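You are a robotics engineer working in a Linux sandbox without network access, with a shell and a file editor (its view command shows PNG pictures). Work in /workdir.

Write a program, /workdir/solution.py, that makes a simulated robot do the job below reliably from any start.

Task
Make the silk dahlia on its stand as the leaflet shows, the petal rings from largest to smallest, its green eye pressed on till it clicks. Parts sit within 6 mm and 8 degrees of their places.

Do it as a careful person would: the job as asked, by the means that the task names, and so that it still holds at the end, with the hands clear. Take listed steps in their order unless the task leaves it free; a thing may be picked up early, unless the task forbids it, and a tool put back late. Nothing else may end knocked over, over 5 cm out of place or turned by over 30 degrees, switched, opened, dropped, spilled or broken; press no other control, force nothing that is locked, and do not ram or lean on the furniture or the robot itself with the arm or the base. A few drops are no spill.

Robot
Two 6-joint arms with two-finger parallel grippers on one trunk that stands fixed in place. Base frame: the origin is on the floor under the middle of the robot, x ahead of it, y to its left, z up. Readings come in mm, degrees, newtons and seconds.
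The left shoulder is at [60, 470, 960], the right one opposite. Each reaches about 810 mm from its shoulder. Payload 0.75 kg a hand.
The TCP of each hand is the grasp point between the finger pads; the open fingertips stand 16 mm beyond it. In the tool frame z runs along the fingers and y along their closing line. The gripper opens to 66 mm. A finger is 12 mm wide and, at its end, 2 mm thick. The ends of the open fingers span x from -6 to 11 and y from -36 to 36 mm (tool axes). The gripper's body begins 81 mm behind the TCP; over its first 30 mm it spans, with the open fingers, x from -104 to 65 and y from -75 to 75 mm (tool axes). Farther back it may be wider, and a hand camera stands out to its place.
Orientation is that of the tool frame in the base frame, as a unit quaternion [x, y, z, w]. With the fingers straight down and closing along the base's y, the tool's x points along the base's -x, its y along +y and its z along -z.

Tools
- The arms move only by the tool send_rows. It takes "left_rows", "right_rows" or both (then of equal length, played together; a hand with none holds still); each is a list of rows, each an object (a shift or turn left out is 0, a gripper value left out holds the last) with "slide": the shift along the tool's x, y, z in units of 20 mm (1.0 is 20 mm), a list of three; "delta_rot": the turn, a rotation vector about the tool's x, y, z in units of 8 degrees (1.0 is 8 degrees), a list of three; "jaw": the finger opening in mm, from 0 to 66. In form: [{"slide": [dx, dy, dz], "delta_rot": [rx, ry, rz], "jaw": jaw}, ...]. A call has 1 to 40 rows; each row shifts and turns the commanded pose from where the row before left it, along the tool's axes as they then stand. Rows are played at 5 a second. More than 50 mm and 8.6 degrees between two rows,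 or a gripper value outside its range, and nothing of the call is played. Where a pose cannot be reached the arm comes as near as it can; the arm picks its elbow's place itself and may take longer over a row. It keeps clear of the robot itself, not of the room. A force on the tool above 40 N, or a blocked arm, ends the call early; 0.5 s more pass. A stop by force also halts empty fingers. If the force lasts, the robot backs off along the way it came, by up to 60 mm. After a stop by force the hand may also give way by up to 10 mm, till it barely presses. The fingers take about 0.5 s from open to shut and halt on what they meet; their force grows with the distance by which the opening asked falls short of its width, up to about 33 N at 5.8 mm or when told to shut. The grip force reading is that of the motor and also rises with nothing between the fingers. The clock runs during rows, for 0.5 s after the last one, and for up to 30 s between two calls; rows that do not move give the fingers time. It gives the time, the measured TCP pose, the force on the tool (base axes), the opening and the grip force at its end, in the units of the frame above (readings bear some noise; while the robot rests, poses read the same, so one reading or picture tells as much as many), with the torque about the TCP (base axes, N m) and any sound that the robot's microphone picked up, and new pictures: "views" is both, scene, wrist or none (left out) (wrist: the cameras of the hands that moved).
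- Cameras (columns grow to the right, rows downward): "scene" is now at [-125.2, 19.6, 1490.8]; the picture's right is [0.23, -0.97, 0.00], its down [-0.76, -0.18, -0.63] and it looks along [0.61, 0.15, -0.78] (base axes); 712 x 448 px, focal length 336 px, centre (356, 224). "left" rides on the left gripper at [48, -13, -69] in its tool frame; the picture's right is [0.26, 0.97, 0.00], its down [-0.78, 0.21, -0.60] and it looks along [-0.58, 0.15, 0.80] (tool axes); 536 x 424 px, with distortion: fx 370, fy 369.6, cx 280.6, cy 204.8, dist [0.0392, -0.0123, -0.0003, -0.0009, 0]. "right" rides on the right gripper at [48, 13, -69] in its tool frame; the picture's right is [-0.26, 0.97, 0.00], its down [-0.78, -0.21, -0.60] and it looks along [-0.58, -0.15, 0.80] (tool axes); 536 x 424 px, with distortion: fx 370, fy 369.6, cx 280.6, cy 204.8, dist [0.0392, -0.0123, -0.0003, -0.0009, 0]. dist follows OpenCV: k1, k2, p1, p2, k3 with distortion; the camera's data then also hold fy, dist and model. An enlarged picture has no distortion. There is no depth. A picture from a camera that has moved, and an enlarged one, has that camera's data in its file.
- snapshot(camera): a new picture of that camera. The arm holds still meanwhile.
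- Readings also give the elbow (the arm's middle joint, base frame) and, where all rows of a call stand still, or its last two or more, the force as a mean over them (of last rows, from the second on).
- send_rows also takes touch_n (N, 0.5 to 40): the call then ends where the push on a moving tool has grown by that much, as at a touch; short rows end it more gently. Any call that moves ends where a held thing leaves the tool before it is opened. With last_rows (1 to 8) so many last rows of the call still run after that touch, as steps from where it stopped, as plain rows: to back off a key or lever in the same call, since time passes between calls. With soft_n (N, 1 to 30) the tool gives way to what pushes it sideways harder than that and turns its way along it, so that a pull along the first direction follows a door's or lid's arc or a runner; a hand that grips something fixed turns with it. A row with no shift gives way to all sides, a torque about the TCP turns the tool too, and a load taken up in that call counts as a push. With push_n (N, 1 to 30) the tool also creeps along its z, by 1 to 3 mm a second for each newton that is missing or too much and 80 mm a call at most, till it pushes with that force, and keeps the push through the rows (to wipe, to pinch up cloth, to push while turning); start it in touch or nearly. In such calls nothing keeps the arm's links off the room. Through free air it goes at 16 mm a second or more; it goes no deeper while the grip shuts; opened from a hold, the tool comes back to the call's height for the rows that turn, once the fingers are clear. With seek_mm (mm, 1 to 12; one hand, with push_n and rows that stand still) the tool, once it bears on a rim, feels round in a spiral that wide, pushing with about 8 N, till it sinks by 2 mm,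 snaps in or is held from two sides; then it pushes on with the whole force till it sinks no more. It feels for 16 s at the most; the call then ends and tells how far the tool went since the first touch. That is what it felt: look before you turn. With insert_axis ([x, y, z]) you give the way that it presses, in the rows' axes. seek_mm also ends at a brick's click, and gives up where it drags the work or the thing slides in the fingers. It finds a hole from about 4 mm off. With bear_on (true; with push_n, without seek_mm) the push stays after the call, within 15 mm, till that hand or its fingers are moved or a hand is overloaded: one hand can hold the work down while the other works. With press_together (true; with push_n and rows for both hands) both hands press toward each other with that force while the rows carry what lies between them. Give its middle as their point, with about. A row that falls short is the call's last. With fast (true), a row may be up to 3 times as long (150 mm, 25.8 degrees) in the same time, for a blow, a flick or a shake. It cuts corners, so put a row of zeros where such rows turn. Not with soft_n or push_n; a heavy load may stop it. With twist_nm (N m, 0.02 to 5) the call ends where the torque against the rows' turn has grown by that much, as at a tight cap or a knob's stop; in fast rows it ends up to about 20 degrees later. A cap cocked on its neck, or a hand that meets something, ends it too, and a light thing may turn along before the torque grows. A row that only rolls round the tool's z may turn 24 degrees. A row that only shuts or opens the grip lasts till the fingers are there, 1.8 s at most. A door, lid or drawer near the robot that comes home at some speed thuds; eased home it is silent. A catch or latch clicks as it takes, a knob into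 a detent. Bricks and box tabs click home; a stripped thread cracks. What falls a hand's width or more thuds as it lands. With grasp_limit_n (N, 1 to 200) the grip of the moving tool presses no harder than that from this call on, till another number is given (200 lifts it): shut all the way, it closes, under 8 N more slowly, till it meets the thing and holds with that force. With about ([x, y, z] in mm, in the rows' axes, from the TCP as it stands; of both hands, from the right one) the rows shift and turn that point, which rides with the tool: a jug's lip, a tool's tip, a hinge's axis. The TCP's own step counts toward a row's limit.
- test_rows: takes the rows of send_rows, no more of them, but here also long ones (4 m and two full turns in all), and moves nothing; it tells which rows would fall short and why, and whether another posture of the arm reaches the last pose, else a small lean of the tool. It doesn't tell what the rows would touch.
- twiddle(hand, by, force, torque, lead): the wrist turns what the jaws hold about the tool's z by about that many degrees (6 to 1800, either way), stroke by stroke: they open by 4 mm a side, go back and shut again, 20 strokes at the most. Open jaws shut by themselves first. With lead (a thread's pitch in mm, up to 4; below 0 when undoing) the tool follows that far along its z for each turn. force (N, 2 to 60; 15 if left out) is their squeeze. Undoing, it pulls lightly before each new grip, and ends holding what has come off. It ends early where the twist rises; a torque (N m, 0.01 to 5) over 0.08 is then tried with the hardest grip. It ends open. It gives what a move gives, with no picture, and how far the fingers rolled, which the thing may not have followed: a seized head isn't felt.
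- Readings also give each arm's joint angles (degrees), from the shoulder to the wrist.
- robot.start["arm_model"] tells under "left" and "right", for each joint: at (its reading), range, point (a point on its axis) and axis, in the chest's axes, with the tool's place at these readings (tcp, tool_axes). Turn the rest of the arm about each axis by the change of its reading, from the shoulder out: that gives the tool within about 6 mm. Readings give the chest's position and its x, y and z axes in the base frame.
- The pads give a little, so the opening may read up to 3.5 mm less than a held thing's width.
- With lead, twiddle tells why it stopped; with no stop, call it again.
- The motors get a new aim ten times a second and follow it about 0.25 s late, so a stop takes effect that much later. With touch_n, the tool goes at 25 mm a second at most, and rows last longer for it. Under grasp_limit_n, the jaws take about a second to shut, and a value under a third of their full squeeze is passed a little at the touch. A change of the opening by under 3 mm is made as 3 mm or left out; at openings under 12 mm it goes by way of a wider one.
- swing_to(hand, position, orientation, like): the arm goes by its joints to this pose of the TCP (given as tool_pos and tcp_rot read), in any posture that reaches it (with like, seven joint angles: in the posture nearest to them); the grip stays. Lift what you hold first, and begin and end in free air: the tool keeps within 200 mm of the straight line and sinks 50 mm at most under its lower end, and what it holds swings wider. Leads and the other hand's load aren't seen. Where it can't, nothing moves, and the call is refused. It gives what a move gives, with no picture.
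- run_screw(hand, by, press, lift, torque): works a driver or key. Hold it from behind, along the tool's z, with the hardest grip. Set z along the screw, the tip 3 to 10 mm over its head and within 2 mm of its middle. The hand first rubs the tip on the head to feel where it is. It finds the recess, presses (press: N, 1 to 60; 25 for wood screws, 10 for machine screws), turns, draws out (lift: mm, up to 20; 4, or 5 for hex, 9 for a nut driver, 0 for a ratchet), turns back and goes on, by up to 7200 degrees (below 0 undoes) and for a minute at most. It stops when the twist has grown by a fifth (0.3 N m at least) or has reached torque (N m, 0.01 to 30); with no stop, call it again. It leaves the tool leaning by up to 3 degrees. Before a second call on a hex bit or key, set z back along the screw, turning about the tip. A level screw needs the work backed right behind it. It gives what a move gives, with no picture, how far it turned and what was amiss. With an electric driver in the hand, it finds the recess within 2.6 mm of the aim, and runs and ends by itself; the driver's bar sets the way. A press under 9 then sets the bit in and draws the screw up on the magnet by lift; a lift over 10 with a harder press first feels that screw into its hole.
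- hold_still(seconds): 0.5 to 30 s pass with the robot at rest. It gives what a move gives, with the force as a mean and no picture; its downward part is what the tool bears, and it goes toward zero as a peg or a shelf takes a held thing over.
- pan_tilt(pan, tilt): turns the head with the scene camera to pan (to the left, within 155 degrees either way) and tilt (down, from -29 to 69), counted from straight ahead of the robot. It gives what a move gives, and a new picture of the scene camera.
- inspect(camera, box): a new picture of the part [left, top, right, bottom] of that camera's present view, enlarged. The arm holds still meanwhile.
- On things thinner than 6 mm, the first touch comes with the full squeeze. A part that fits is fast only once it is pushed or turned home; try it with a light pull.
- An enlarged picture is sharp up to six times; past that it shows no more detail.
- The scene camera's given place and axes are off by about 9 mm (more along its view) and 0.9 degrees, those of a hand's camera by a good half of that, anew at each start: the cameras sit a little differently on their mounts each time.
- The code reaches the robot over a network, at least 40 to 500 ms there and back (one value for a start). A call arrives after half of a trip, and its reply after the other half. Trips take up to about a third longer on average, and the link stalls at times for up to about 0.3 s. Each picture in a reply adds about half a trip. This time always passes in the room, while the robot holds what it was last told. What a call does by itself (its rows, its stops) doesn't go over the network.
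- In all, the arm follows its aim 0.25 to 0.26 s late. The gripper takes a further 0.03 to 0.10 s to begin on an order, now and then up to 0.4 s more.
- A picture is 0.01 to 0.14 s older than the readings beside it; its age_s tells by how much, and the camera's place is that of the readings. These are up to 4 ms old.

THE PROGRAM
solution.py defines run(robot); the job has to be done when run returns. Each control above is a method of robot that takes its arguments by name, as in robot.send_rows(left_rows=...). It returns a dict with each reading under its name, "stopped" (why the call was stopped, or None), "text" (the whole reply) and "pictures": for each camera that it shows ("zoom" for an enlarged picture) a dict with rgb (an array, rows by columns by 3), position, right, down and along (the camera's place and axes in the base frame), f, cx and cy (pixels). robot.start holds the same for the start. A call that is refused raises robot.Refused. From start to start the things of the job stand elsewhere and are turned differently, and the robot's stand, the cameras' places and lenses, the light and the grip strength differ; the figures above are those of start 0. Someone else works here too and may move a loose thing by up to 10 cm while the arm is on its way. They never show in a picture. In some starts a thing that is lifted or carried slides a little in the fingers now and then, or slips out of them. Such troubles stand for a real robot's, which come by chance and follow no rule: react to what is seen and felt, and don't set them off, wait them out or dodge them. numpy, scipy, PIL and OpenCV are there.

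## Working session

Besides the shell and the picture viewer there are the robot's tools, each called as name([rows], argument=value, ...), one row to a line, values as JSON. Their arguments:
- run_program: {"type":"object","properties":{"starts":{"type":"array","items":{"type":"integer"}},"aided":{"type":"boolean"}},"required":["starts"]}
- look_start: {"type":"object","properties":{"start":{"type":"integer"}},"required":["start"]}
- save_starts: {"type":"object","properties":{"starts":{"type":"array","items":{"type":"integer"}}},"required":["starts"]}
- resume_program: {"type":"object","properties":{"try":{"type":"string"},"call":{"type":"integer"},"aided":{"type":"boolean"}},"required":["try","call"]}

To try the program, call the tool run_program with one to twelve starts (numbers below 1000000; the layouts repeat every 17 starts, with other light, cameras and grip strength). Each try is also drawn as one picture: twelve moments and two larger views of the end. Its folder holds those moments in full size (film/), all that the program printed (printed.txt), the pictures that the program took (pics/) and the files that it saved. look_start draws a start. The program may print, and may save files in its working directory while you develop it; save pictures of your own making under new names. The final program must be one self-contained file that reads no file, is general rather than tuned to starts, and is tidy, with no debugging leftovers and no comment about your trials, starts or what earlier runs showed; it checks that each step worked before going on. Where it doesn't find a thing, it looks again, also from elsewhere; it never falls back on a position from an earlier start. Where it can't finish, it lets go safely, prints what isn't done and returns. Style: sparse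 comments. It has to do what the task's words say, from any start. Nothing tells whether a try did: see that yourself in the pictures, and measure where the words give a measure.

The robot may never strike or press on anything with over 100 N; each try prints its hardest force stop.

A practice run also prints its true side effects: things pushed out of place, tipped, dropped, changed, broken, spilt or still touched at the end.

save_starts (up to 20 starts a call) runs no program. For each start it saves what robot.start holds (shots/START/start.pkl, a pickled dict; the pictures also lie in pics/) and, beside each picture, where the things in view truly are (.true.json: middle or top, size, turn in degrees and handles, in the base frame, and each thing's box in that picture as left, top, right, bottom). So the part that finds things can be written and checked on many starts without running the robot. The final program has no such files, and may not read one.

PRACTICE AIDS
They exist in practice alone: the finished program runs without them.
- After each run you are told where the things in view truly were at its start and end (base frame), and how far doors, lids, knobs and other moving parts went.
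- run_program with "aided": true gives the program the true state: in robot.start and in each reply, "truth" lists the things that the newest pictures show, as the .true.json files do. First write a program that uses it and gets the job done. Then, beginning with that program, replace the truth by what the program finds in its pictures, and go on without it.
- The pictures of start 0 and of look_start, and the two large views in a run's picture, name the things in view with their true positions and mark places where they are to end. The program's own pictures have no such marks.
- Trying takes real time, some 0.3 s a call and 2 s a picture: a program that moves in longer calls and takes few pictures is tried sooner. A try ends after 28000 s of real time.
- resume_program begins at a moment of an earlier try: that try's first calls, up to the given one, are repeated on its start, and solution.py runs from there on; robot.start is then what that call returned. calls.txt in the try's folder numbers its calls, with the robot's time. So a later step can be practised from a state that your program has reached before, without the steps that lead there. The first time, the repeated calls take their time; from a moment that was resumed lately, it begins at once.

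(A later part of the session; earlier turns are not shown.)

```bash
cd /workdir && cat src/g_job.py
```

```text
TRIES = 8
PRESS = 26


class Part:
    """A loose part. Depths count down from the top of its hub; `outside` is the depth of a grip round the whole of it."""

    def __init__(self, name, colour, size, length, face=6.4, rim=0, lean=60, outside=None):
        self.name, self.colour, self.size, self.length, self.face, self.rim = name, colour, size, length, face, rim
        self.leans = np.arange(lean, -1, -3)
        self.outside = outside is not None
        self.depth = outside if self.outside else 4.6 if length < 10 else 6
        self.width = size if self.outside else 13
        self.jaw = min(size + 12, 66) if self.outside else 22
        self.place, self.leaves, self.tried, self.ruled_out, self.too_small = None, np.zeros(3), [], [], []

    def grip_point(self, hand):
        return hand.tip - ([2, 0, 1.5] if self.colour in ("leaf", "lime") else [0, 0, 2] if self.outside else [4.6, 0, 0.8])


def leaflet_parts():
    return [Part("first leaf collar", "leaf", 124, 18, face=5.9, lean=65),
            Part("second leaf collar", "leaf", 124, 18, face=5.9, lean=65),
            Part("calyx", "green", 48, 12, lean=50),
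            Part("124 mm ring", "pink", 124, 9, rim=3, lean=44),
            Part("110 mm ring", "pink", 110, 9, rim=11, lean=44),
            Part("96 mm ring", "pink", 96, 9, rim=15, lean=39),
            Part("82 mm ring", "pink", 82, 9, rim=17, lean=33),
            Part("62 mm ring", "pink", 62, 9, rim=19, outside=-11),
            Part("48 mm ring", "cream", 48, 9, rim=15, outside=-8),
            Part("stamen crown", "yellow", 30, 9, face=8.55, rim=5, outside=-4),
            Part("eye", "lime", 16, 14, outside=4.7)]


class Job:
    def __init__(self, robot):
        self.robot = robot
        self.hands = [Hand(robot, name) for name in HANDS]
        self.stem, self.parts = Part("stem", "green", 13, STEM_LENGTH), leaflet_parts()
        self.crown, self.eye = self.parts[-2:]
        self.loose = [self.stem, *self.parts]
        self.head = self.table = self.tabletop = self.stand = self.block = self.tip = self.leaves = self.offered = None
        self.walls, self.tries, self.aligned, self.clicked = [], 0, False, False

    def other(self, hand):
        return self.hands[hand is self.hands[0]]

    def seat(self, part):
        """How far below the stem's tip the top of a part belongs."""
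        return KNOB - sum(below.length for below in self.parts[:self.parts.index(part) + 1])

    def flower(self):
        """The stand and what is on it as posts: x, y, radius, top."""
        posts = [] if self.stand is None else [(*self.stand[:2], 52, self.stand[2])]
        if self.tip is not None:
            posts.append((*self.tip[:2], 6, self.tip[2] + 5))
            posts += [(*self.tip[:2], part.size / 2 + 2, self.tip[2] - self.seat(part) + part.rim)
                      for part in self.parts if part not in self.loose]
        return posts

    def holder(self, doubt=0):
        """The block that the stem comes in, as posts."""
        posts = [] if self.block is None else [(*self.block[:2], 22, self.block[2])]
        return posts if self.stem.place is None else [*posts, (*self.stem.place[:2], 8 + doubt, self.stem.place[2])]

    def posts(self):
        return self.walls + self.flower() + self.holder(12 if self.aligned else 45)

    def take_stock(self, table, parts):
        """Give these parts their places, where the map shows them."""
        table.open &= self.tabletop & ~table.covered(self.walls)
        if self.stand is None:
            self.stand = table.stand(np.r_[np.mean(AREA, 1), STAND_TOP], 700)
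        table.open &= ~table.covered([(x, y, radius + 5, top + 5) for x, y, radius, top in self.flower()])
        if self.stem in parts:
            self.stem.place = table.stem()
            if self.stem.place is not None and self.stem.place[2] > STAND_TOP:
                self.block = self.stem.place - UP * 146
        known = [(*part.place[:2], part.size / 3, part.place[2]) for part in self.parts if part.place is not None]
        table.open &= ~table.covered(known)
        for part, places in table.find([part for part in parts if part is not self.stem], self.holder()).items():
            places = [place for place in places if all(other.place is None or other.colour not in ("leaf", "green")
                                                       or norm(other.place - place) > 20 for other in self.parts)]
            part.place = min(places, key=lambda place: sum(norm(place - out) < 20 for out in part.ruled_out), default=None)

    def survey(self):
        """Find the things on the table with the head's camera."""
        hand = min(self.hands, key=lambda hand: hand.p[2])
        self.go(hand, hand.parking())
        self.robot.tag = 'survey'
        table = self.table = Table(self.head.tiles())
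        self.robot.snapshot(camera='scene'); self.robot.tag = None
        if self.tip is None:
            self.tabletop, self.walls = table.top(), table.leaflet()
            note('leaflet', np.mean(self.walls, 0))
        self.stand = self.stand if self.aligned else None
        old = [part.place for part in self.loose]
        for part in self.loose:
            part.place = None
        self.take_stock(table, [part for part in self.loose if all(hand.load is not part for hand in self.hands)])
        for part, o in zip(self.loose, old):
            if part.place is None or o is not None and norm(o - part.place) > 25: note('SURVEY', part.name, o, part.place)

    def follow_stand(self):
        """Where the head's camera shows the stand elsewhere, a hand's camera decides."""
        seen = self.table.stand(self.stand, 130)
        if seen is not None and norm(seen - self.stand) > 10:
            what, old = ("stand's hole", self.stand) if self.tip is None else ("stem's tip", self.tip)
            hand = min(self.hands, key=lambda hand: (hand.load is not None, norm(seen - hand.shoulder)))
            self.face(hand, old + seen - self.stand, 220, 40)
            shift = self.sight_level(hand, what, old + seen - self.stand, 45) - old
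            note('NOTE stand moved', seen - self.stand, shift)
            if norm(shift) > 7:
                self.stand, self.tip = self.stand + shift, None if self.tip is None else self.tip + shift
                self.survey()

    def search(self, found):
        """Look over the table with the hands' cameras till something is found."""
        for x, y in ((600, 90), (380, 130), (560, 400), (380, 400)):
            for hand in self.hands:
                if found():
                    return
                spot = np.array([x, y * hand.side, TABLE])
                note('NOTE search', spot)
                try:
                    self.face(hand, spot, 340, 35)
                except Trouble:
                    continue
                missing = [part for part in self.loose if part.place is None and all(h.load is not part for h in self.hands)]
                self.take_stock(Table([hand.look(spot, 400)]), missing)

    def need(self, part):
        """Find a part; gives the hand to take it, the farther one where the nearer doesn't serve."""
        if part.place is None:
            self.survey()
        self.search(lambda: part.place is not None)
        if part.place is None:
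            raise Trouble(f"the {part.name} is not to be seen")
        near, far = sorted(self.hands, key=lambda hand: norm(part.place - hand.shoulder))
        serves = self.tries % 4 != 3 and self.can_place(near, part)
        return near if serves or norm((part.place - far.shoulder)[:2]) > 690 else far

    def go(self, hand, q, **options):
        other = self.other(hand)
        if norm(other.q - other.parking()) > 8:
            other.follow(route(other, other.parking(), self.posts() + shadow(hand, hand.q), other.load_balls()))
        hand.follow(route(hand, q, self.posts(), hand.load_balls()), **options)

    def rate(self, hand, spots, point, R):
        """The cost of bringing a point of the tool to each of the spots, for many tool axes."""
        rated = [rate_poses(hand, spot - R @ point, R, self.posts()) for spot in spots]
        rolls = np.array([q[:, 5] for q, _ in rated])
        return np.max([cost for _, cost in rated], 0) + np.ptp(rolls, 0) / 20 + np.abs(rolls[0]) / 150

    def stance(self, hand, spots, point, R, extra=0.0):
        cost = self.rate(hand, spots, point, R) + extra
        if np.isinf(cost.min()):
            raise Trouble(f"a place is out of the {hand.hand} hand's reach")
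        return R[np.argmin(cost)]

    def face(self, hand, target, distance, lean=23, axis=UP):
        """Bring the hand's camera before the target; at a lean of 23 it looks along the axis."""
        point = hand.before_camera(distance)
        R, leans = leanings(axis, np.arange(-12, 64, 5))
        extra = np.abs(leans - lean) / 4 + norm(hand.ik(target - R @ point, R) - hand.q) / 100
        R = self.stance(hand, [target], point, R, extra)
        self.go(hand, hand.ik(target - R @ point, R), jaw=None if hand.load else 60, rest=2)

    def sight(self, hand, what, guess, spread, axis=UP):
        """Find a feature of the stem or the stand, first in a wide picture if need be."""
        shape, detail, least, fits = FEATURES[what]
        if spread > 10:
            guess = find_shape(hand.look(guess, spread + 6), guess, [axis], shape, detail, spread, fits)[0]
        view = hand.look(guess, 9)
        point, _, share = find_shape(view, guess, [axis], shape, detail, min(spread, 10), fits)
        if share < 0.8: note('   sight', what, point, 'share %.2f' % share)
        if share < least - 0.15 * (hand.load is self.stem):
            raise Trouble(f"the {what} is not where it was expected")
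        return view, point

    def sight_level(self, hand, what, guess, spread):
        """A feature's place from one view, where its height is known."""
        view, point = self.sight(hand, what, guess, spread)
        return view.on_plane(view.project(point), guess)

    def measure(self, hand, what, guess, spread, distance=140):
        """A feature's place from two views."""
        rays = []
        for lean in (48, 20):
            self.face(hand, guess, distance, lean)
            view, guess = self.sight(hand, what, guess, spread)
            rays.append((view.eye, guess - view.eye))
            spread = 6
        return crossing(rays)[0] if angle(rays[0][1], rays[1][1]) > 12 else guess

    def outline(self, hand, part):
        """The top and axis of the crown or the stem, however it lies, from its outline in slanting views."""
        planes = []
        for way in unit(UP + heading(hand.q[0] + np.array([180, 300, 60, 120, 240, 0]))):
            if len(planes) < 3:
                try:
                    self.face(hand, part.place, 160 + part.length / 2, axis=way)
                except Trouble:
                    continue
                found = outline_planes(hand.look(part.place, 50 + part.length / 2), part.colour, part.place)
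                planes += [found] * (len(found) > 5)
        top, axis, off = fit_outline(np.vstack(planes), PROFILES[part.colour], part.place) if len(planes) > 1 else (0, 0, np.inf)
        note('outline', len(planes), top, axis, 'off %.2f' % off)
        if off > 0.8:
            part.ruled_out.append(part.place)
            raise Trouble(f"the {part.name} is not where it was seen")
        return top, axis

    def calibrate(self, hand):
        """Learn the arm's and its camera's errors by looking at one hub from many postures."""
        hand.forget()
        near = sorted((part for part in self.parts[2:9] if part.place is not None),
                      key=lambda part: abs(norm(part.place[:2] - hand.shoulder[:2]) - 470))
        if not near:
            raise Trouble("no petal ring is to be seen")
        part = near[self.tries % min(len(near), 3)]
        spot, biases, misses = part.place, [], 0
        for q in viewing_poses(hand, spot, self.posts(), 11):
            self.go(hand, q, jaw=60, rest=3)
            poses, mark = self.hub(hand, part, spot, UP, 35, 45)
            biases.append(hand.view.bias)
            misses = 0 if mark > 0.6 else misses + 1
            if misses == 3:
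                break
            if not misses:
                spot, scatter = hand.fit_errors(poses[0][0])
        note('calibrated', hand.hand, part.name, len(hand.sightings), hand.zero, 'scatter %.2f' % scatter if hand.sightings else '')
        if len(hand.sightings) < 8 or scatter > 1.0:
            raise Trouble(f"the {part.name} did not serve to calibrate the {hand.hand} arm")
        hand.bias = np.median(biases, 0)
        self.go(hand, PARK + [0, 0, 0, 0, -15, 0])
        hand.find_fingertips()

    def align(self):
        """Both arms see the stand's hole; their distances to it tell what their waists are off by."""
        self.search(lambda: self.stand is not None)
        if self.stand is None:
            raise Trouble("the stand is not to be seen")
        seen = [self.measure(hand, "stand's hole", self.stand, 40) for hand in self.hands]
        if norm(self.measure(self.hands[0], "stand's hole", seen[0], 6) - seen[0]) > 4:
            raise Trouble("the stand has moved")
        ways = np.array([np.cross(UP, point - hand.shoulder)[:2] for point, hand in zip(seen, self.hands)])
        turns = np.degrees(np.linalg.solve((ways * [[1], [-1]]).T, (seen[1] - seen[0])[:2]))
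        note('waists', turns, seen[0][2], seen[1][2])
        if np.abs(turns).max() > 4.5 or max(abs(point[2] - STAND_TOP) for point in seen) > 12:
            raise Trouble("the arms disagree about the stand")
        for hand, by, point in zip(self.hands, turns, seen):
            hand.correct(hand.zero + [by, 0, 0, 0, 0, 0], UP * (STAND_TOP - point[2]))
        hole = np.r_[seen[1][:2] + ways[1] * np.radians(turns[1]), STAND_TOP]
        self.head.correct(self.stand, hole)
        self.stand, self.aligned = hole, True
        self.survey()

    def take_stem(self, hand):
        tip = self.stem.place
        self.face(hand, tip, 150, (50, 35, 62)[self.tries % 3])
        tip = self.sight_level(hand, "stem's tip", tip, 30 + 5 * self.tries)
        self.block, self.stem.place = tip - UP * 146, None
        point = hand.tip - [0, 0, 3]
        R = self.stance(hand, [tip - UP * 22, tip + UP * 40], point, leanings(UP, [44])[0])
        self.stem.place = tip
        self.go(hand, hand.ik(tip + UP * 23 - R @ point, R), jaw=60, rest=2)
        tip = self.sight_level(hand, "stem's tip", tip, 16)
        grip = tip - UP * 22
        hand.move(grip + UP * 16 - R @ point, R, 10, jaw=24)
        hand.lower(grip, point, [10, 6, 3, 1, 0, 0])
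        note('stem', hand.at(point) - grip)
        self.lift_stem(hand, tip, UP)

    def take_lying_stem(self, hand):
        tip, axis = self.outline(hand, self.stem)
        grip, point = tip - axis * 24, hand.tip - [0, 0, 1]
        R, leans = leanings(axis, range(56, 77, 4))
        R = self.stance(hand, [grip, grip + UP * 40], point, R, 60 * np.abs(R[:, 2, 1]) + leans / 2)
< truncated lines 282-476 >
...     for _ in range(3):
            short = hand.reach_for(grip, point, clear, way)
            note('at', hand.R.T @ (hand.at(point) - grip), 'up %.1f' % short, hand.force, 'tilt %.0f' % angle(axis, UP), 'lean %.0f' % angle(-R[:, 2], axis))
            if short > -2 or not part.outside:
                break
            hand.move(grip - way * (clear + 10) - R @ point, R, 8)
        if short > 3:
            raise Trouble(f"the fingers don't get at the {part.name}")
        hand.unload()
        hand.grip(0, grasp_limit_n=200 if part is self.eye else 10 if part.outside else 15)
        hand.load, hand.held = part, (hand.R.T @ (grip + axis * depth - hand.p), hand.R.T @ axis)
        part.place, part.leaves = None, part.leaves @ hand.R
        self.in_hand(hand)
        if not self.well_held(hand):
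            hand.release(part.jaw)
            raise Trouble(f"the grip on the {part.name} is poor")
        return way

    def turn_crown(self, hand, top, axis):
        """Take a crown that has tumbled from above, and set it down nearer to upright."""
        crown, point, grip = self.crown, self.crown.grip_point(hand), top - axis
        R = self.choose_grasp(hand, crown, grip, axis, -UP)
        self.go(hand, hand.ik(grip + UP * 50 - R @ point, R), jaw=crown.jaw)
        hand.move(grip + UP * 28 - R @ point, R, 8)
        hand.reach_for(grip, point, 18, -UP)
        note('turn crown', hand.at(point) - grip, 'lean %.0f' % lean_of(axis @ R))
        hand.unload()
        hand.grip(0, grasp_limit_n=15)
        hand.load, hand.held, crown.place = crown, ((top - hand.p) @ hand.R, axis @ hand.R), None
        if hand.width < 10:
            raise Trouble("the stamen crown is not in the fingers")
        self.back_off(hand)
        crown.place = self.set_down(hand)
        self.back_off(hand)

    def well_held(self, hand):
        """The pads have to cover enough of a hub or the eye, but not reach down to where the stamens will be."""
        part, (top, axis) = hand.load, hand.held
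        if part.outside and part is not self.eye or abs(lean_of(axis)) > 75:
            return True
        covered, reached = hand.tip[2] - top[2], (top - hand.tip + [5, 0, 0]) @ axis
        note('   covered %.1f reached %.1f' % (covered, reached))
        return covered > 2.8 - self.tries / 2 and (part is not self.eye or reached < 10 + self.tries / 2)

    def pick(self, hand, part):
        for _ in range(4 * (part is self.crown)):
            top, axis = self.outline(hand, part)
            self.offered, part.place = None, top
            if axis[2] > 0.55:
                break
            self.turn_crown(hand, top, axis)
        top, axis = self.locate(hand, part)
        self.offered = None
        if part.colour == "pink" and petal_span(hand.look(top, 80), top, axis) < 0.86 * part.size:
            part.too_small.append(part.place)
            raise Trouble(f"a smaller ring lies where the {part.name} was expected")
        way = self.grasp(hand, part, top, axis)
        hand.move(hand.p + unit(UP - way) * 28, step=8, rest=2)
        self.in_hand(hand)

    def in_hand(self, hand):
        """Measure how the part sits in the fingers; gives the lower end of its bore, and its axis."""
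        part, (top, axis) = hand.load, hand.held
        if hand.width < 0.6 * part.width:
            raise Trouble(f"the {part.name} is not in the fingers")
        poses, mark = self.hub(hand, part, hand.at(top), hand.R @ axis, 6, 28)
        if mark < 0.4:
            poses, mark = self.hub(hand, part, hand.at(top), hand.R @ axis, 16, 28 if part is self.eye else 56)
        if mark < 0.4:
            raise Trouble(f"the {part.name} sits badly in the fingers")
        seen, seen_axis = min(poses, key=lambda pose: angle(pose[1], hand.R @ axis))
        sight, square = unit(seen - hand.view.eye) @ hand.R, part is self.eye or not part.outside
        held = (seen - hand.p) @ hand.R, likely_axis(seen_axis @ hand.R, sight, axis, 0.015 if part is self.eye else 0.006, square)
        if part is self.eye:
            held = held[0] + 5 * (held[1] - seen_axis @ hand.R), held[1]
        note('in hand', held[0], 'moved %.1f turned %.1f' % (norm(held[0] - top), angle(held[1], axis)), 'lean %.1f side %.1f' % (lean_of(held[1]), np.degrees(held[1][1])), 'seen %.1f %.1f' % (lean_of(seen_axis @ hand.R), np.degrees((seen_axis @ hand.R)[1])), 'mark %.2f' % mark, hand.width)
        hand.held = held
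        return held[0] - held[1] * part.length, held[1]

    def bring_over(self, hand, part):
        """Carry the held part to just above the stem's tip; gives the lower end of its bore."""
        for _ in range(3):
            top, axis = hand.held
            end = top - axis * part.length
            R = leanings(UP, [lean_of(axis)])[0]
            R = R @ turn_onto(axis, R[0].T @ UP)
            extra = self.askew(R @ part.leaves) if part.colour == "leaf" else 0.0
            R = self.stance(hand, [self.tip + UP * 40, self.tip - UP * 12], end, R, extra)
            self.go(hand, hand.ik(self.tip + UP * 40 - R @ end, R), rest=2)
            end, now = self.in_hand(hand)
            if angle(now, axis) < 8:
                R = turn_onto(R @ now, UP) @ R
                hand.move(self.tip + UP * 22 - R @ end, R, 6)
                hand.lower(self.tip, end, [15, 10, 7, 5])
                end, now = self.in_hand(hand)
                if angle(hand.R @ now, UP) < 6:
                    hand.hover(self.tip, end, 3.5, 0.5)
                    return end
        raise Trouble(f"the {part.name} doesn't keep still in the fingers")

    def slide_on(self, hand, part, end):
        """Lower the part along the stem, and let it go once the tip shows through it."""
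        if not hand.sink(self.tip, end, 3):
            return False
        deep = part.length + 4 if part.outside else min(45, self.seat(part) + part.length - 8)
        hand.lower(self.tip, end, np.linspace(-5, -deep, int(deep / 7) + 2)[1:])
        through = hand.sink(self.tip, end, part.length + 1)
        share = find_shape(hand.look(self.tip, 9), self.tip, [UP], tip_lines, 0.14, 6, is_green)[2]
        note('down', hand.at(end) - self.tip, hand.force, 'share %.2f' % share)
        return through and share > 0.55

    def press_on(self, hand, part, end):
        """Push the eye till it clicks; False if it lands beside the tip. If it jams, it is left on the tip."""
        hand.heard_click = False
        hand.sink(self.tip, end, 1.5)
        for _ in range(25):
            depth = (self.tip - hand.at(end))[2]
            if hand.heard_click or hand.force[2] > (PRESS if depth > 3 else 14):
                break
            hand.creep(self.tip - UP * (depth + 3), end, within=0.8 if depth > 2.5 else 5)
        note('pressed', hand.at(end) - self.tip, hand.force)
        self.clicked = hand.heard_click
        if depth > 5 and not self.clicked:
            hand.move(hand.p + UP * (depth - 5))
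        return self.clicked or depth > 3.5

    def press_again(self):
        """Take a new grip on the eye where it sits on the tip."""
        hand = min(self.hands, key=lambda hand: self.placing_costs(hand, self.eye)[1].min())
        self.eye.place = self.tip + UP * 9
        self.grasp(hand, self.eye, self.locate(hand, self.eye)[0], UP)
        end = self.in_hand(hand)[0]
        self.tip = np.r_[hand.at(end)[:2], self.tip[2]]
        self.press_on(hand, self.eye, end)
        self.let_go(hand, end)

    def is_on(self, part):
        """Whether the part's top shows on the stem at the height where it belongs."""
        def hub_lines(view, top, axis):
            return np.vstack([circle_lines(top, axis, radius, 96) for radius in (3, part.face)])

        axis = unit(self.tip - self.stand + UP * 17)
        top = self.tip - axis * (-4 if part is self.eye else self.seat(part))
        for hand in sorted(self.hands, key=lambda hand: norm(hand.p - top)) * 2:
            self.face(hand, top, 170, 55)
            if part is self.eye:
                poses, share = self.eye_pose(hand, top, UP, 6, 14)
                seen = poses[0][0]
            else:
                seen, _, share = find_shape(hand.look(top, 18), top, [UP], hub_lines, 0.4, 12, tilt=1)
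            seen, miss = crossing([(hand.view.eye, seen - hand.view.eye), (top, axis)])
            note('top', part.name, 'dz %.1f miss %.1f share %.2f' % (seen[2] - top[2], miss, share))
            near = miss < 4 and -8 < seen[2] - top[2] < 14 if part is self.eye else miss < 2 and -part.length / 2 < seen[2] - top[2] < 7
            if share > (0.6 if part.outside else 0.42) and near:
                if part is self.parts[0]:
                    self.leaves = find_leaves(hand.look(top, 55), top, UP)
                return True
            if part is not self.eye:
                self.face(hand, self.tip, 130)
                self.sight_tip(hand)
        return False

    def put_on(self, part):
        if not (part is self.offered and self.is_on(part)):
            self.thread(self.need(part), part)
        elif part is self.eye and not self.clicked:
            self.press_again()
        if part is self.eye and not self.clicked:
            raise Trouble("the eye has not clicked")
        if not self.is_on(part):
            raise Trouble(f"the {part.name} is not seen in its place")
        self.loose.remove(part)

    def thread(self, hand, part):
        direct = self.can_place(hand, part)
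        if direct:
            self.find_tip(hand, part)
        self.pick(hand, part)
        if not (direct and -20 < lean_of(hand.held[1]) < 75):
            raise Trouble(f"the {part.name} has to be taken anew")
        self.offered = part
        for _ in range(4):
            end = self.bring_over(hand, part)
            if (self.press_on if part is self.eye else self.slide_on)(hand, part, end):
                break
            note('MISS', hand.at(end) - self.tip, hand.force)
            hand.look(hand.at(hand.held[0]), 12)
            hand.move(hand.p + UP * (self.tip[2] + 25 - hand.at(end)[2]), step=8)
            self.face(self.other(hand), self.tip, 130)
            self.sight_tip(self.other(hand))
        else:
            raise Trouble(f"the {part.name} doesn't go on the stem")
        self.let_go(hand, end)

    def let_go(self, hand, end):
        """Open only a little, so that no finger catches in the petals, and rise over the tip."""
        part = hand.load
        hand.release(max(hand.width, part.width) + (4 if part is self.eye else 6))
        if part is self.eye:
            hand.move(hand.p + UP * 14 - unit(across(hand.R[:, 0], UP)) * 14, step=5)
        hand.move(hand.p + UP * (self.tip[2] + 30 - hand.at(end)[2]), step=12)

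    def resting_pose(self, hand, middle):
        """A free spot for the middle of the held part and tool axes that set it near upright; the stem is laid flat."""
        part, (top, axis) = hand.load, hand.held
        R = leanings(UP, np.arange(-80, 81, 2))[0][::3]
        rim = np.vstack([circle(top + axis * part.rim, axis, part.size / 2), circle(top - axis * part.length, axis, 8)])
        lifts = UP * -((rim - middle) @ R[:, 2].T).min(0)[:, None]
        tilts = np.abs(angle(R @ axis, UP) - 90 * (part is self.stem))
        hands = [hand] if self.can_place(hand, part) else self.hands
        best = np.inf, None, None
        for rank, spot in enumerate(self.table.free_spots(hands, max(part.size, part.length) / 2, self.posts())):
            if rank / 2 > best[0]:
                break
            outward = (R @ axis) @ unit(across(spot - hand.shoulder, UP))
            cost = self.rate(hand, [spot + lifts, spot + lifts + UP * 40], middle, R)
            cost += tilts / 2 + 30 * np.maximum(outward + 0.2, 0) + rank / 2
            if cost.min() < best[0]:
                best = cost.min(), spot + lifts[np.argmin(cost)], R[np.argmin(cost)]
        if np.isinf(best[0]):
            raise Trouble(f"there is no room to put the {part.name} down")
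        return best[1:]

    def set_down(self, hand):
        middle = hand.held[0] - hand.held[1] * hand.load.length / 2
        spot, R = self.resting_pose(hand, middle)
        note('set down', hand.load.name, spot, 'tilt %.0f' % angle(R @ hand.held[1], UP))
        self.go(hand, hand.ik(spot + UP * 45 - R @ middle, R))
        hand.move(spot + UP * 15 - R @ middle, R, 8)
        hand.lower(spot, middle, [10, 6, 3, 1, 0, -1, -2])
        hand.release(min(hand.width + 14, 66))
        self.offered = None
        return spot

    def back_off(self, hand):
        """Go straight up, over the stem's tip if that is near."""
        fingers = hand.at(hand.tip)
        near = self.tip is not None and norm((fingers - self.tip)[:2]) < 70
        try:
            hand.rise(np.clip(self.tip[2] + 40 - fingers[2], 35, 90) if near else 35)
        except Trouble:
            hand.move(hand.p - heading(hand.q[0]) * 40, step=10)

    def recover(self):
        for hand in self.hands:
            hand.grip(None)
            if hand.load and hand.width < 2:
                hand.load = None
            if not hand.load:
                hand.grip(max(hand.width, 22))
            self.back_off(hand)
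            if hand.load and hand.load is not self.stem:
                self.set_down(hand)
                self.back_off(hand)
        self.survey()
        if self.aligned:
            self.follow_stand()

    def attempt(self, step, *args):
        print('==', step.__name__, [getattr(a, 'name', None) or a.hand for a in args])
        for self.tries in range(TRIES):
            try:
                if self.tries:
                    self.recover()
                return step(*args)
            except (Trouble, self.robot.Refused) as trouble:
                reason = trouble
                note('TROUBLE', trouble)
        raise Trouble(reason)

    def work(self):
        for hand in self.hands:
            hand.swing(PARK)
        self.head = Head(self.robot)
        self.survey()
        for hand in self.hands:
            self.attempt(self.calibrate, hand)
        self.attempt(self.align)
        self.attempt(self.set_stem)
        for part in self.parts:
            self.attempt(self.put_on, part)

    def leave(self):
        """Put down whatever is still held, and take the hands away."""
        for hand in sorted(self.hands, key=lambda hand: hand.load is None):
            try:
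                if hand.load:
                    self.back_off(hand)
                    self.set_down(hand)
                self.back_off(hand)
                hand.follow(route(hand, PARK, self.posts(), hand.load_balls()))
            except (Trouble, self.robot.Refused) as trouble:
                print(f"The {hand.hand} hand could not be put away: {trouble}")


def run(robot):
    job = Job(robot)
    try:
        job.work()
    except (Trouble, robot.Refused) as trouble:
        print(f"Stopped, as {trouble}. Not in place: {', '.join(part.name for part in job.loose)}.")
    finally:
        job.leave()
```

```bash
cd /workdir && sed -n 275,480p src/g_job.py
```

```text
        self.lift_stem(hand, tip, UP)

    def take_lying_stem(self, hand):
        tip, axis = self.outline(hand, self.stem)
        grip, point = tip - axis * 24, hand.tip - [0, 0, 1]
        R, leans = leanings(axis, range(56, 77, 4))
        R = self.stance(hand, [grip, grip + UP * 40], point, R, 60 * np.abs(R[:, 2, 1]) + leans / 2)
        self.go(hand, hand.ik(grip + UP * 45 - R @ point, R), jaw=24)
        hand.move(grip + UP * 20 - R @ point, R, 8)
        short = hand.reach_for(grip, point, 8, -UP)
        note('lying stem', short, hand.force, 'lean', angle(-R[:, 2], axis))
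        hand.unload()
        self.lift_stem(hand, tip, axis)

    def lift_stem(self, hand, tip, axis):
        hand.grip(0, grasp_limit_n=200)
        hand.load, self.stem.place = self.stem, None
        hand.held = (tip - hand.p) @ hand.R, unit(axis @ hand.R * [1, 0, 1])
        self.stem_in_hand(hand)
        hand.move(hand.p + UP * 55, step=8, rest=2)

    def stem_in_hand(self, hand):
        tip, axis = hand.held
        if not 2 < hand.width < 7:
            raise Trouble("the stem is not in the fingers")
        tip = hand.R.T @ (self.sight(hand, "stem's tip", hand.at(tip), 9, hand.R @ axis)[1] - hand.p)
        note('stem in hand', tip, hand.width)
        hand.held = tip, axis
        return tip - axis * STEM_LENGTH

    def find_foot(self, hand):
        """The fingers hide the stem's foot from their own camera, so the other hand looks at it from two sides."""
        other, posts = self.other(hand), self.posts() + shadow(hand, hand.q)
        point, R = other.before_camera(230), leanings(UP, range(55, 81, 5))[0]
        q, cost = rate_poses(other, self.stand + UP * 25 - R @ point, R, posts)
        sights = unit(across(R @ (point - other.seat[0]), UP))
        pairs = cost[:, None] + cost + 20 * (sights @ sights.T) ** 2
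        if np.isinf(pairs.min()):
            raise Trouble("the stand can't be watched")
        tip, axis = hand.held
        low, sides, offsets = hand.at(tip - axis * (STEM_LENGTH - 25)), [], []
        for k in sorted(np.unravel_index(np.argmin(pairs), pairs.shape), key=lambda k: norm(q[k] - other.q)):
            other.follow(route(other, q[k], posts), jaw=60, rest=2)
            spot = self.sight_level(other, "stand's hole", self.stand, 12) + low - self.stand
            offset, side = find_rod(other.look(spot, 32), spot)
            sides.append(side[:2])
            offsets.append(offset)
        note('foot', np.linalg.solve(sides, offsets), 'angle %.0f' % angle(*sides))
        hand.held = tip, unit((hand.at(tip) - low - np.r_[np.linalg.solve(sides, offsets), 0]) @ hand.R)
        return tip - hand.held[1] * STEM_LENGTH

    def plant_stem(self, hand):
        axis, end = hand.held[1], self.stem_in_hand(hand)
        R = self.stance(hand, [self.stand + UP * 40, self.stand - UP * 35], end, leanings(UP, [lean_of(axis)])[0])
        R = turn_onto(R @ axis, UP) @ R
        self.go(hand, hand.ik(self.stand + UP * 35 - R @ end, R), rest=2)
        for _ in range(8):
            guess, end = self.stem_in_hand(hand), self.find_foot(hand)
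            R = turn_onto(hand.R @ hand.held[1], UP) @ hand.R
            hand.move(self.stand + UP * 18 - R @ end, R, 6)
            if norm(end - guess) < 3:
                hand.lower(self.stand, end, [13, 9, 6, 4])
                hand.hover(self.stand, end, 3, 0.7)
                if hand.sink(self.stand, end, 4):
                    hand.lower(self.stand, end, [-9, -15, -21, -26, -30], within=0.9)
                note('planted', hand.at(end) - self.stand, hand.force)
                if (hand.at(end) - self.stand)[2] < -22:
                    break
                note('MISS')
                hand.move(hand.p + UP * (self.stand[2] + 20 - hand.at(end)[2]), step=8)
        else:
            raise Trouble("the stem doesn't go into the stand")
        hand.release(60)
        self.tip = self.stand + UP * TIP_HEIGHT
        hand.move(hand.p + UP * 45)

    def set_stem(self):
        hand = max(self.hands, key=lambda hand: hand.load is self.stem)
        if self.tip is None:
            if hand.load is None:
                hand = self.need(self.stem)
                (self.take_stem if self.stem.place[2] > STAND_TOP else self.take_lying_stem)(hand)
            self.plant_stem(hand)
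        other = self.other(hand)
        tip = self.measure(hand, "stem's tip", self.tip, 10, 130)
        note('tip', tip - self.stand)
        if abs(tip[2] - self.stand[2] - TIP_HEIGHT) > 4:
            raise Trouble("the stem is not down in the stand")
        other.correct(other.zero, tip - self.measure(other, "stem's tip", tip, 9, 130))
        self.tip = tip
        self.loose.remove(self.stem)

    def hub(self, hand, part, spot, axis, spread, tilt):
        """Two poses (top, axis) of a part that one picture leaves open, and a mark up to 1."""
        if part is self.eye:
            return self.eye_pose(hand, spot, axis, spread, tilt)
        if spread > 6:
            poses, _ = find_bore(hand.look(spot, spread + 8), spot, axis, 3.0, part.face, spread, tilt)
            spot, axis, tilt = *poses[0], 14
        return find_bore(hand.look(spot, 10), spot, axis, 3.0, part.face, 6, tilt)

    def eye_pose(self, hand, top, axis, spread, tilt):
        middle = top - 7 * axis
        if spread > 6:
            middle = find_eye(hand.look(middle, spread + 10), middle, [axis], spread, 20)[0]
        view = hand.look(middle, 15)
        axes = axes_round(axis, 14) if tilt < 30 else [UP, *circle(0, UP, 1, 12)]
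        middle, axis, share = find_eye(view, middle, axes, 6, 10)
        if tilt >= 30 and abs(axis[2]) > 0.7:
            up = axis * np.sign(axis[2])
            axis = -up if find_bore(view, middle + 7 * up, up, 2.7, 7.4, 5, 14)[1] > 0.6 else up
            middle, axis, share = find_eye(view, middle, [axis], 4, 10)
        return [(middle + 7 * axis, axis)] * 2, share

    def locate(self, hand, part):
        """The top and axis of a loose part, from two views that agree."""
        spot, found, ways = part.place, [], [UP, *unit(UP + circle(0, UP, 0.53, 6))]
        while ways:
            try:
                self.face(hand, spot, 150 if found else 180, axis=ways.pop(0))
            except Trouble:
                continue
            poses, mark = self.hub(hand, part, spot, UP, 12 if found else 40, 56)
            note('   view', poses[0][0] - part.place, 'tilt %.0f %.0f mark %.2f' % (angle(poses[0][1], UP), angle(poses[1][1], UP), mark))
            if mark < 0.5:
                continue
            sight = unit(hand.view.eye - poses[0][0])
            for (top, axis), (earlier, earlier_sight) in sorted(((a, b) for a in poses for b in found),
                                                                key=lambda pair: angle(pair[0][1], pair[1][0][1])):
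                if angle(sight, earlier_sight) > 12 and angle(axis, earlier[1]) < 9 and norm(top - earlier[0]) < 6:
                    axis = unit(axis + earlier[1])
                    return top, UP * np.sign(axis[2]) if abs(axis[2]) > 0.997 else axis
            found += [(pose, sight) for pose in poses]
            spot = poses[0][0] - (7 * (poses[0][1] - UP) if part is self.eye else 0)
            ways.sort(key=lambda way: min(angle(way, pose[1]) for pose in poses) + norm(way - heading(hand.q[0] + 180)) * 10)
        part.ruled_out.append(part.place)
        raise Trouble(f"the {part.name} is not where it was seen")

    def over_stem(self, part):
        return [self.tip + UP * (part.length - part.depth + height) for height in (40, -12)]

    def placing_costs(self, hand, part):
        R, leans = leanings(UP, part.leans)
        return R, self.rate(hand, self.over_stem(part), part.grip_point(hand), R) + np.abs(leans - min(40, leans[0] - 5)) / 6

    def can_place(self, hand, part):
        return part is self.stem or np.isfinite(self.placing_costs(hand, part)[1].min())

    def sight_tip(self, hand):
        self.tip = self.sight_level(hand, "stem's tip", self.tip, 25 if self.tries > 1 else 9)

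    def find_tip(self, hand, part):
        """Measure the stem's tip from the posture in which the part is to go on."""
        R, costs = self.placing_costs(hand, part)
        R = R[np.argmin(costs)]
        self.go(hand, hand.ik(self.over_stem(part)[0] - R @ part.grip_point(hand), R), jaw=60, rest=2)
        self.sight_tip(hand)

    def askew(self, leaves):
        """The cost of leaves that don't point like those on the stem, as the leaflet has them."""
        return 0.0 if self.leaves is None else (90 - np.abs(angle(leaves, self.leaves) - 90)) / 3

    def choose_grasp(self, hand, part, grip, axis, way):
        """Tool axes from which the part can be both taken and put on, else just taken, to be set down better."""
        point, R = part.grip_point(hand), leanings(axis, part.leans)[0]
        placing, costs = self.placing_costs(hand, part)
        costs = costs.reshape(len(part.leans), 1, -1)
        if part.colour == "leaf":
            part.leaves = find_leaves(hand.look(grip, 55), grip + axis * part.depth, axis)
            held = (part.leaves @ R).reshape(len(part.leans), -1, 3)
            costs = costs + self.askew(np.einsum("lpij,lgj->lgpi", placing.reshape(len(held), -1, 3, 3), held))
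        costs = np.broadcast_to(np.minimum(costs.min(2), 55), (len(costs), len(R) // len(costs))).ravel()
        if part in (self.crown, self.eye):
            turning = leanings(axis, [-138, -135, -100, -90, 90, 100, 135, 138])[0]
            R, costs = np.vstack([R, turning]), np.r_[costs, np.full(len(turning), 60)]
        near = [(*other.place[:2], min(other.size / 2, 50), other.place[2] + other.rim)
                for other in self.loose if other is not part and other.place is not None]
        fingers = grip + np.einsum("nij,kj->nki", R, finger_cloud(part.jaw) + hand.tip - point)
        gap = np.minimum(gap_to(fingers, self.posts() + near), fingers[..., 2] - TABLE + 9).min(1)
        costs = costs + (np.maximum(12 - gap, 0) / 3) ** 2
        if part is self.eye or axis[2] < 0.5:
            costs = costs + np.maximum(grip[2] - 6 - fingers[..., 2].min(1), 0) ** 2
        for closing in part.tried:
            costs = costs + 8 * np.abs(R[:, :, 1] @ closing) ** 8
        R = self.stance(hand, [grip, grip - way * 40], point, R, costs)
        part.tried.append(R[:, 1])
        return R

    def grasp(self, hand, part, top, axis):
        """Close the fingers on a part; gives the way they came."""
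        depth = part.depth if axis[2] > -0.5 else part.length - part.depth
        way = -UP if part is self.eye else -axis
        point, grip = part.grip_point(hand), top - axis * depth
        R = self.choose_grasp(hand, part, grip, axis, way)
        clear = part.rim + part.depth + 7 if part.outside else part.depth + 5
        self.go(hand, hand.ik(grip - way * (clear + 35) - R @ point, R), jaw=part.jaw)
        hand.move(grip - way * (clear + 10) - R @ point, R, 8, rest=2)
        poses, mark = self.hub(hand, part, top, axis, 6, 14)
        if mark < 0.4:
            raise Trouble(f"the {part.name} has moved")
        grip = poses[0][0] - (poses[0][1] if part is self.eye else axis) * depth
        for _ in range(3):
            short = hand.reach_for(grip, point, clear, way)
            note('at', hand.R.T @ (hand.at(point) - grip), 'up %.1f' % short, hand.force, 'tilt %.0f' % angle(axis, UP), 'lean %.0f' % angle(-R[:, 2], axis))
            if short > -2 or not part.outside:
                break
```

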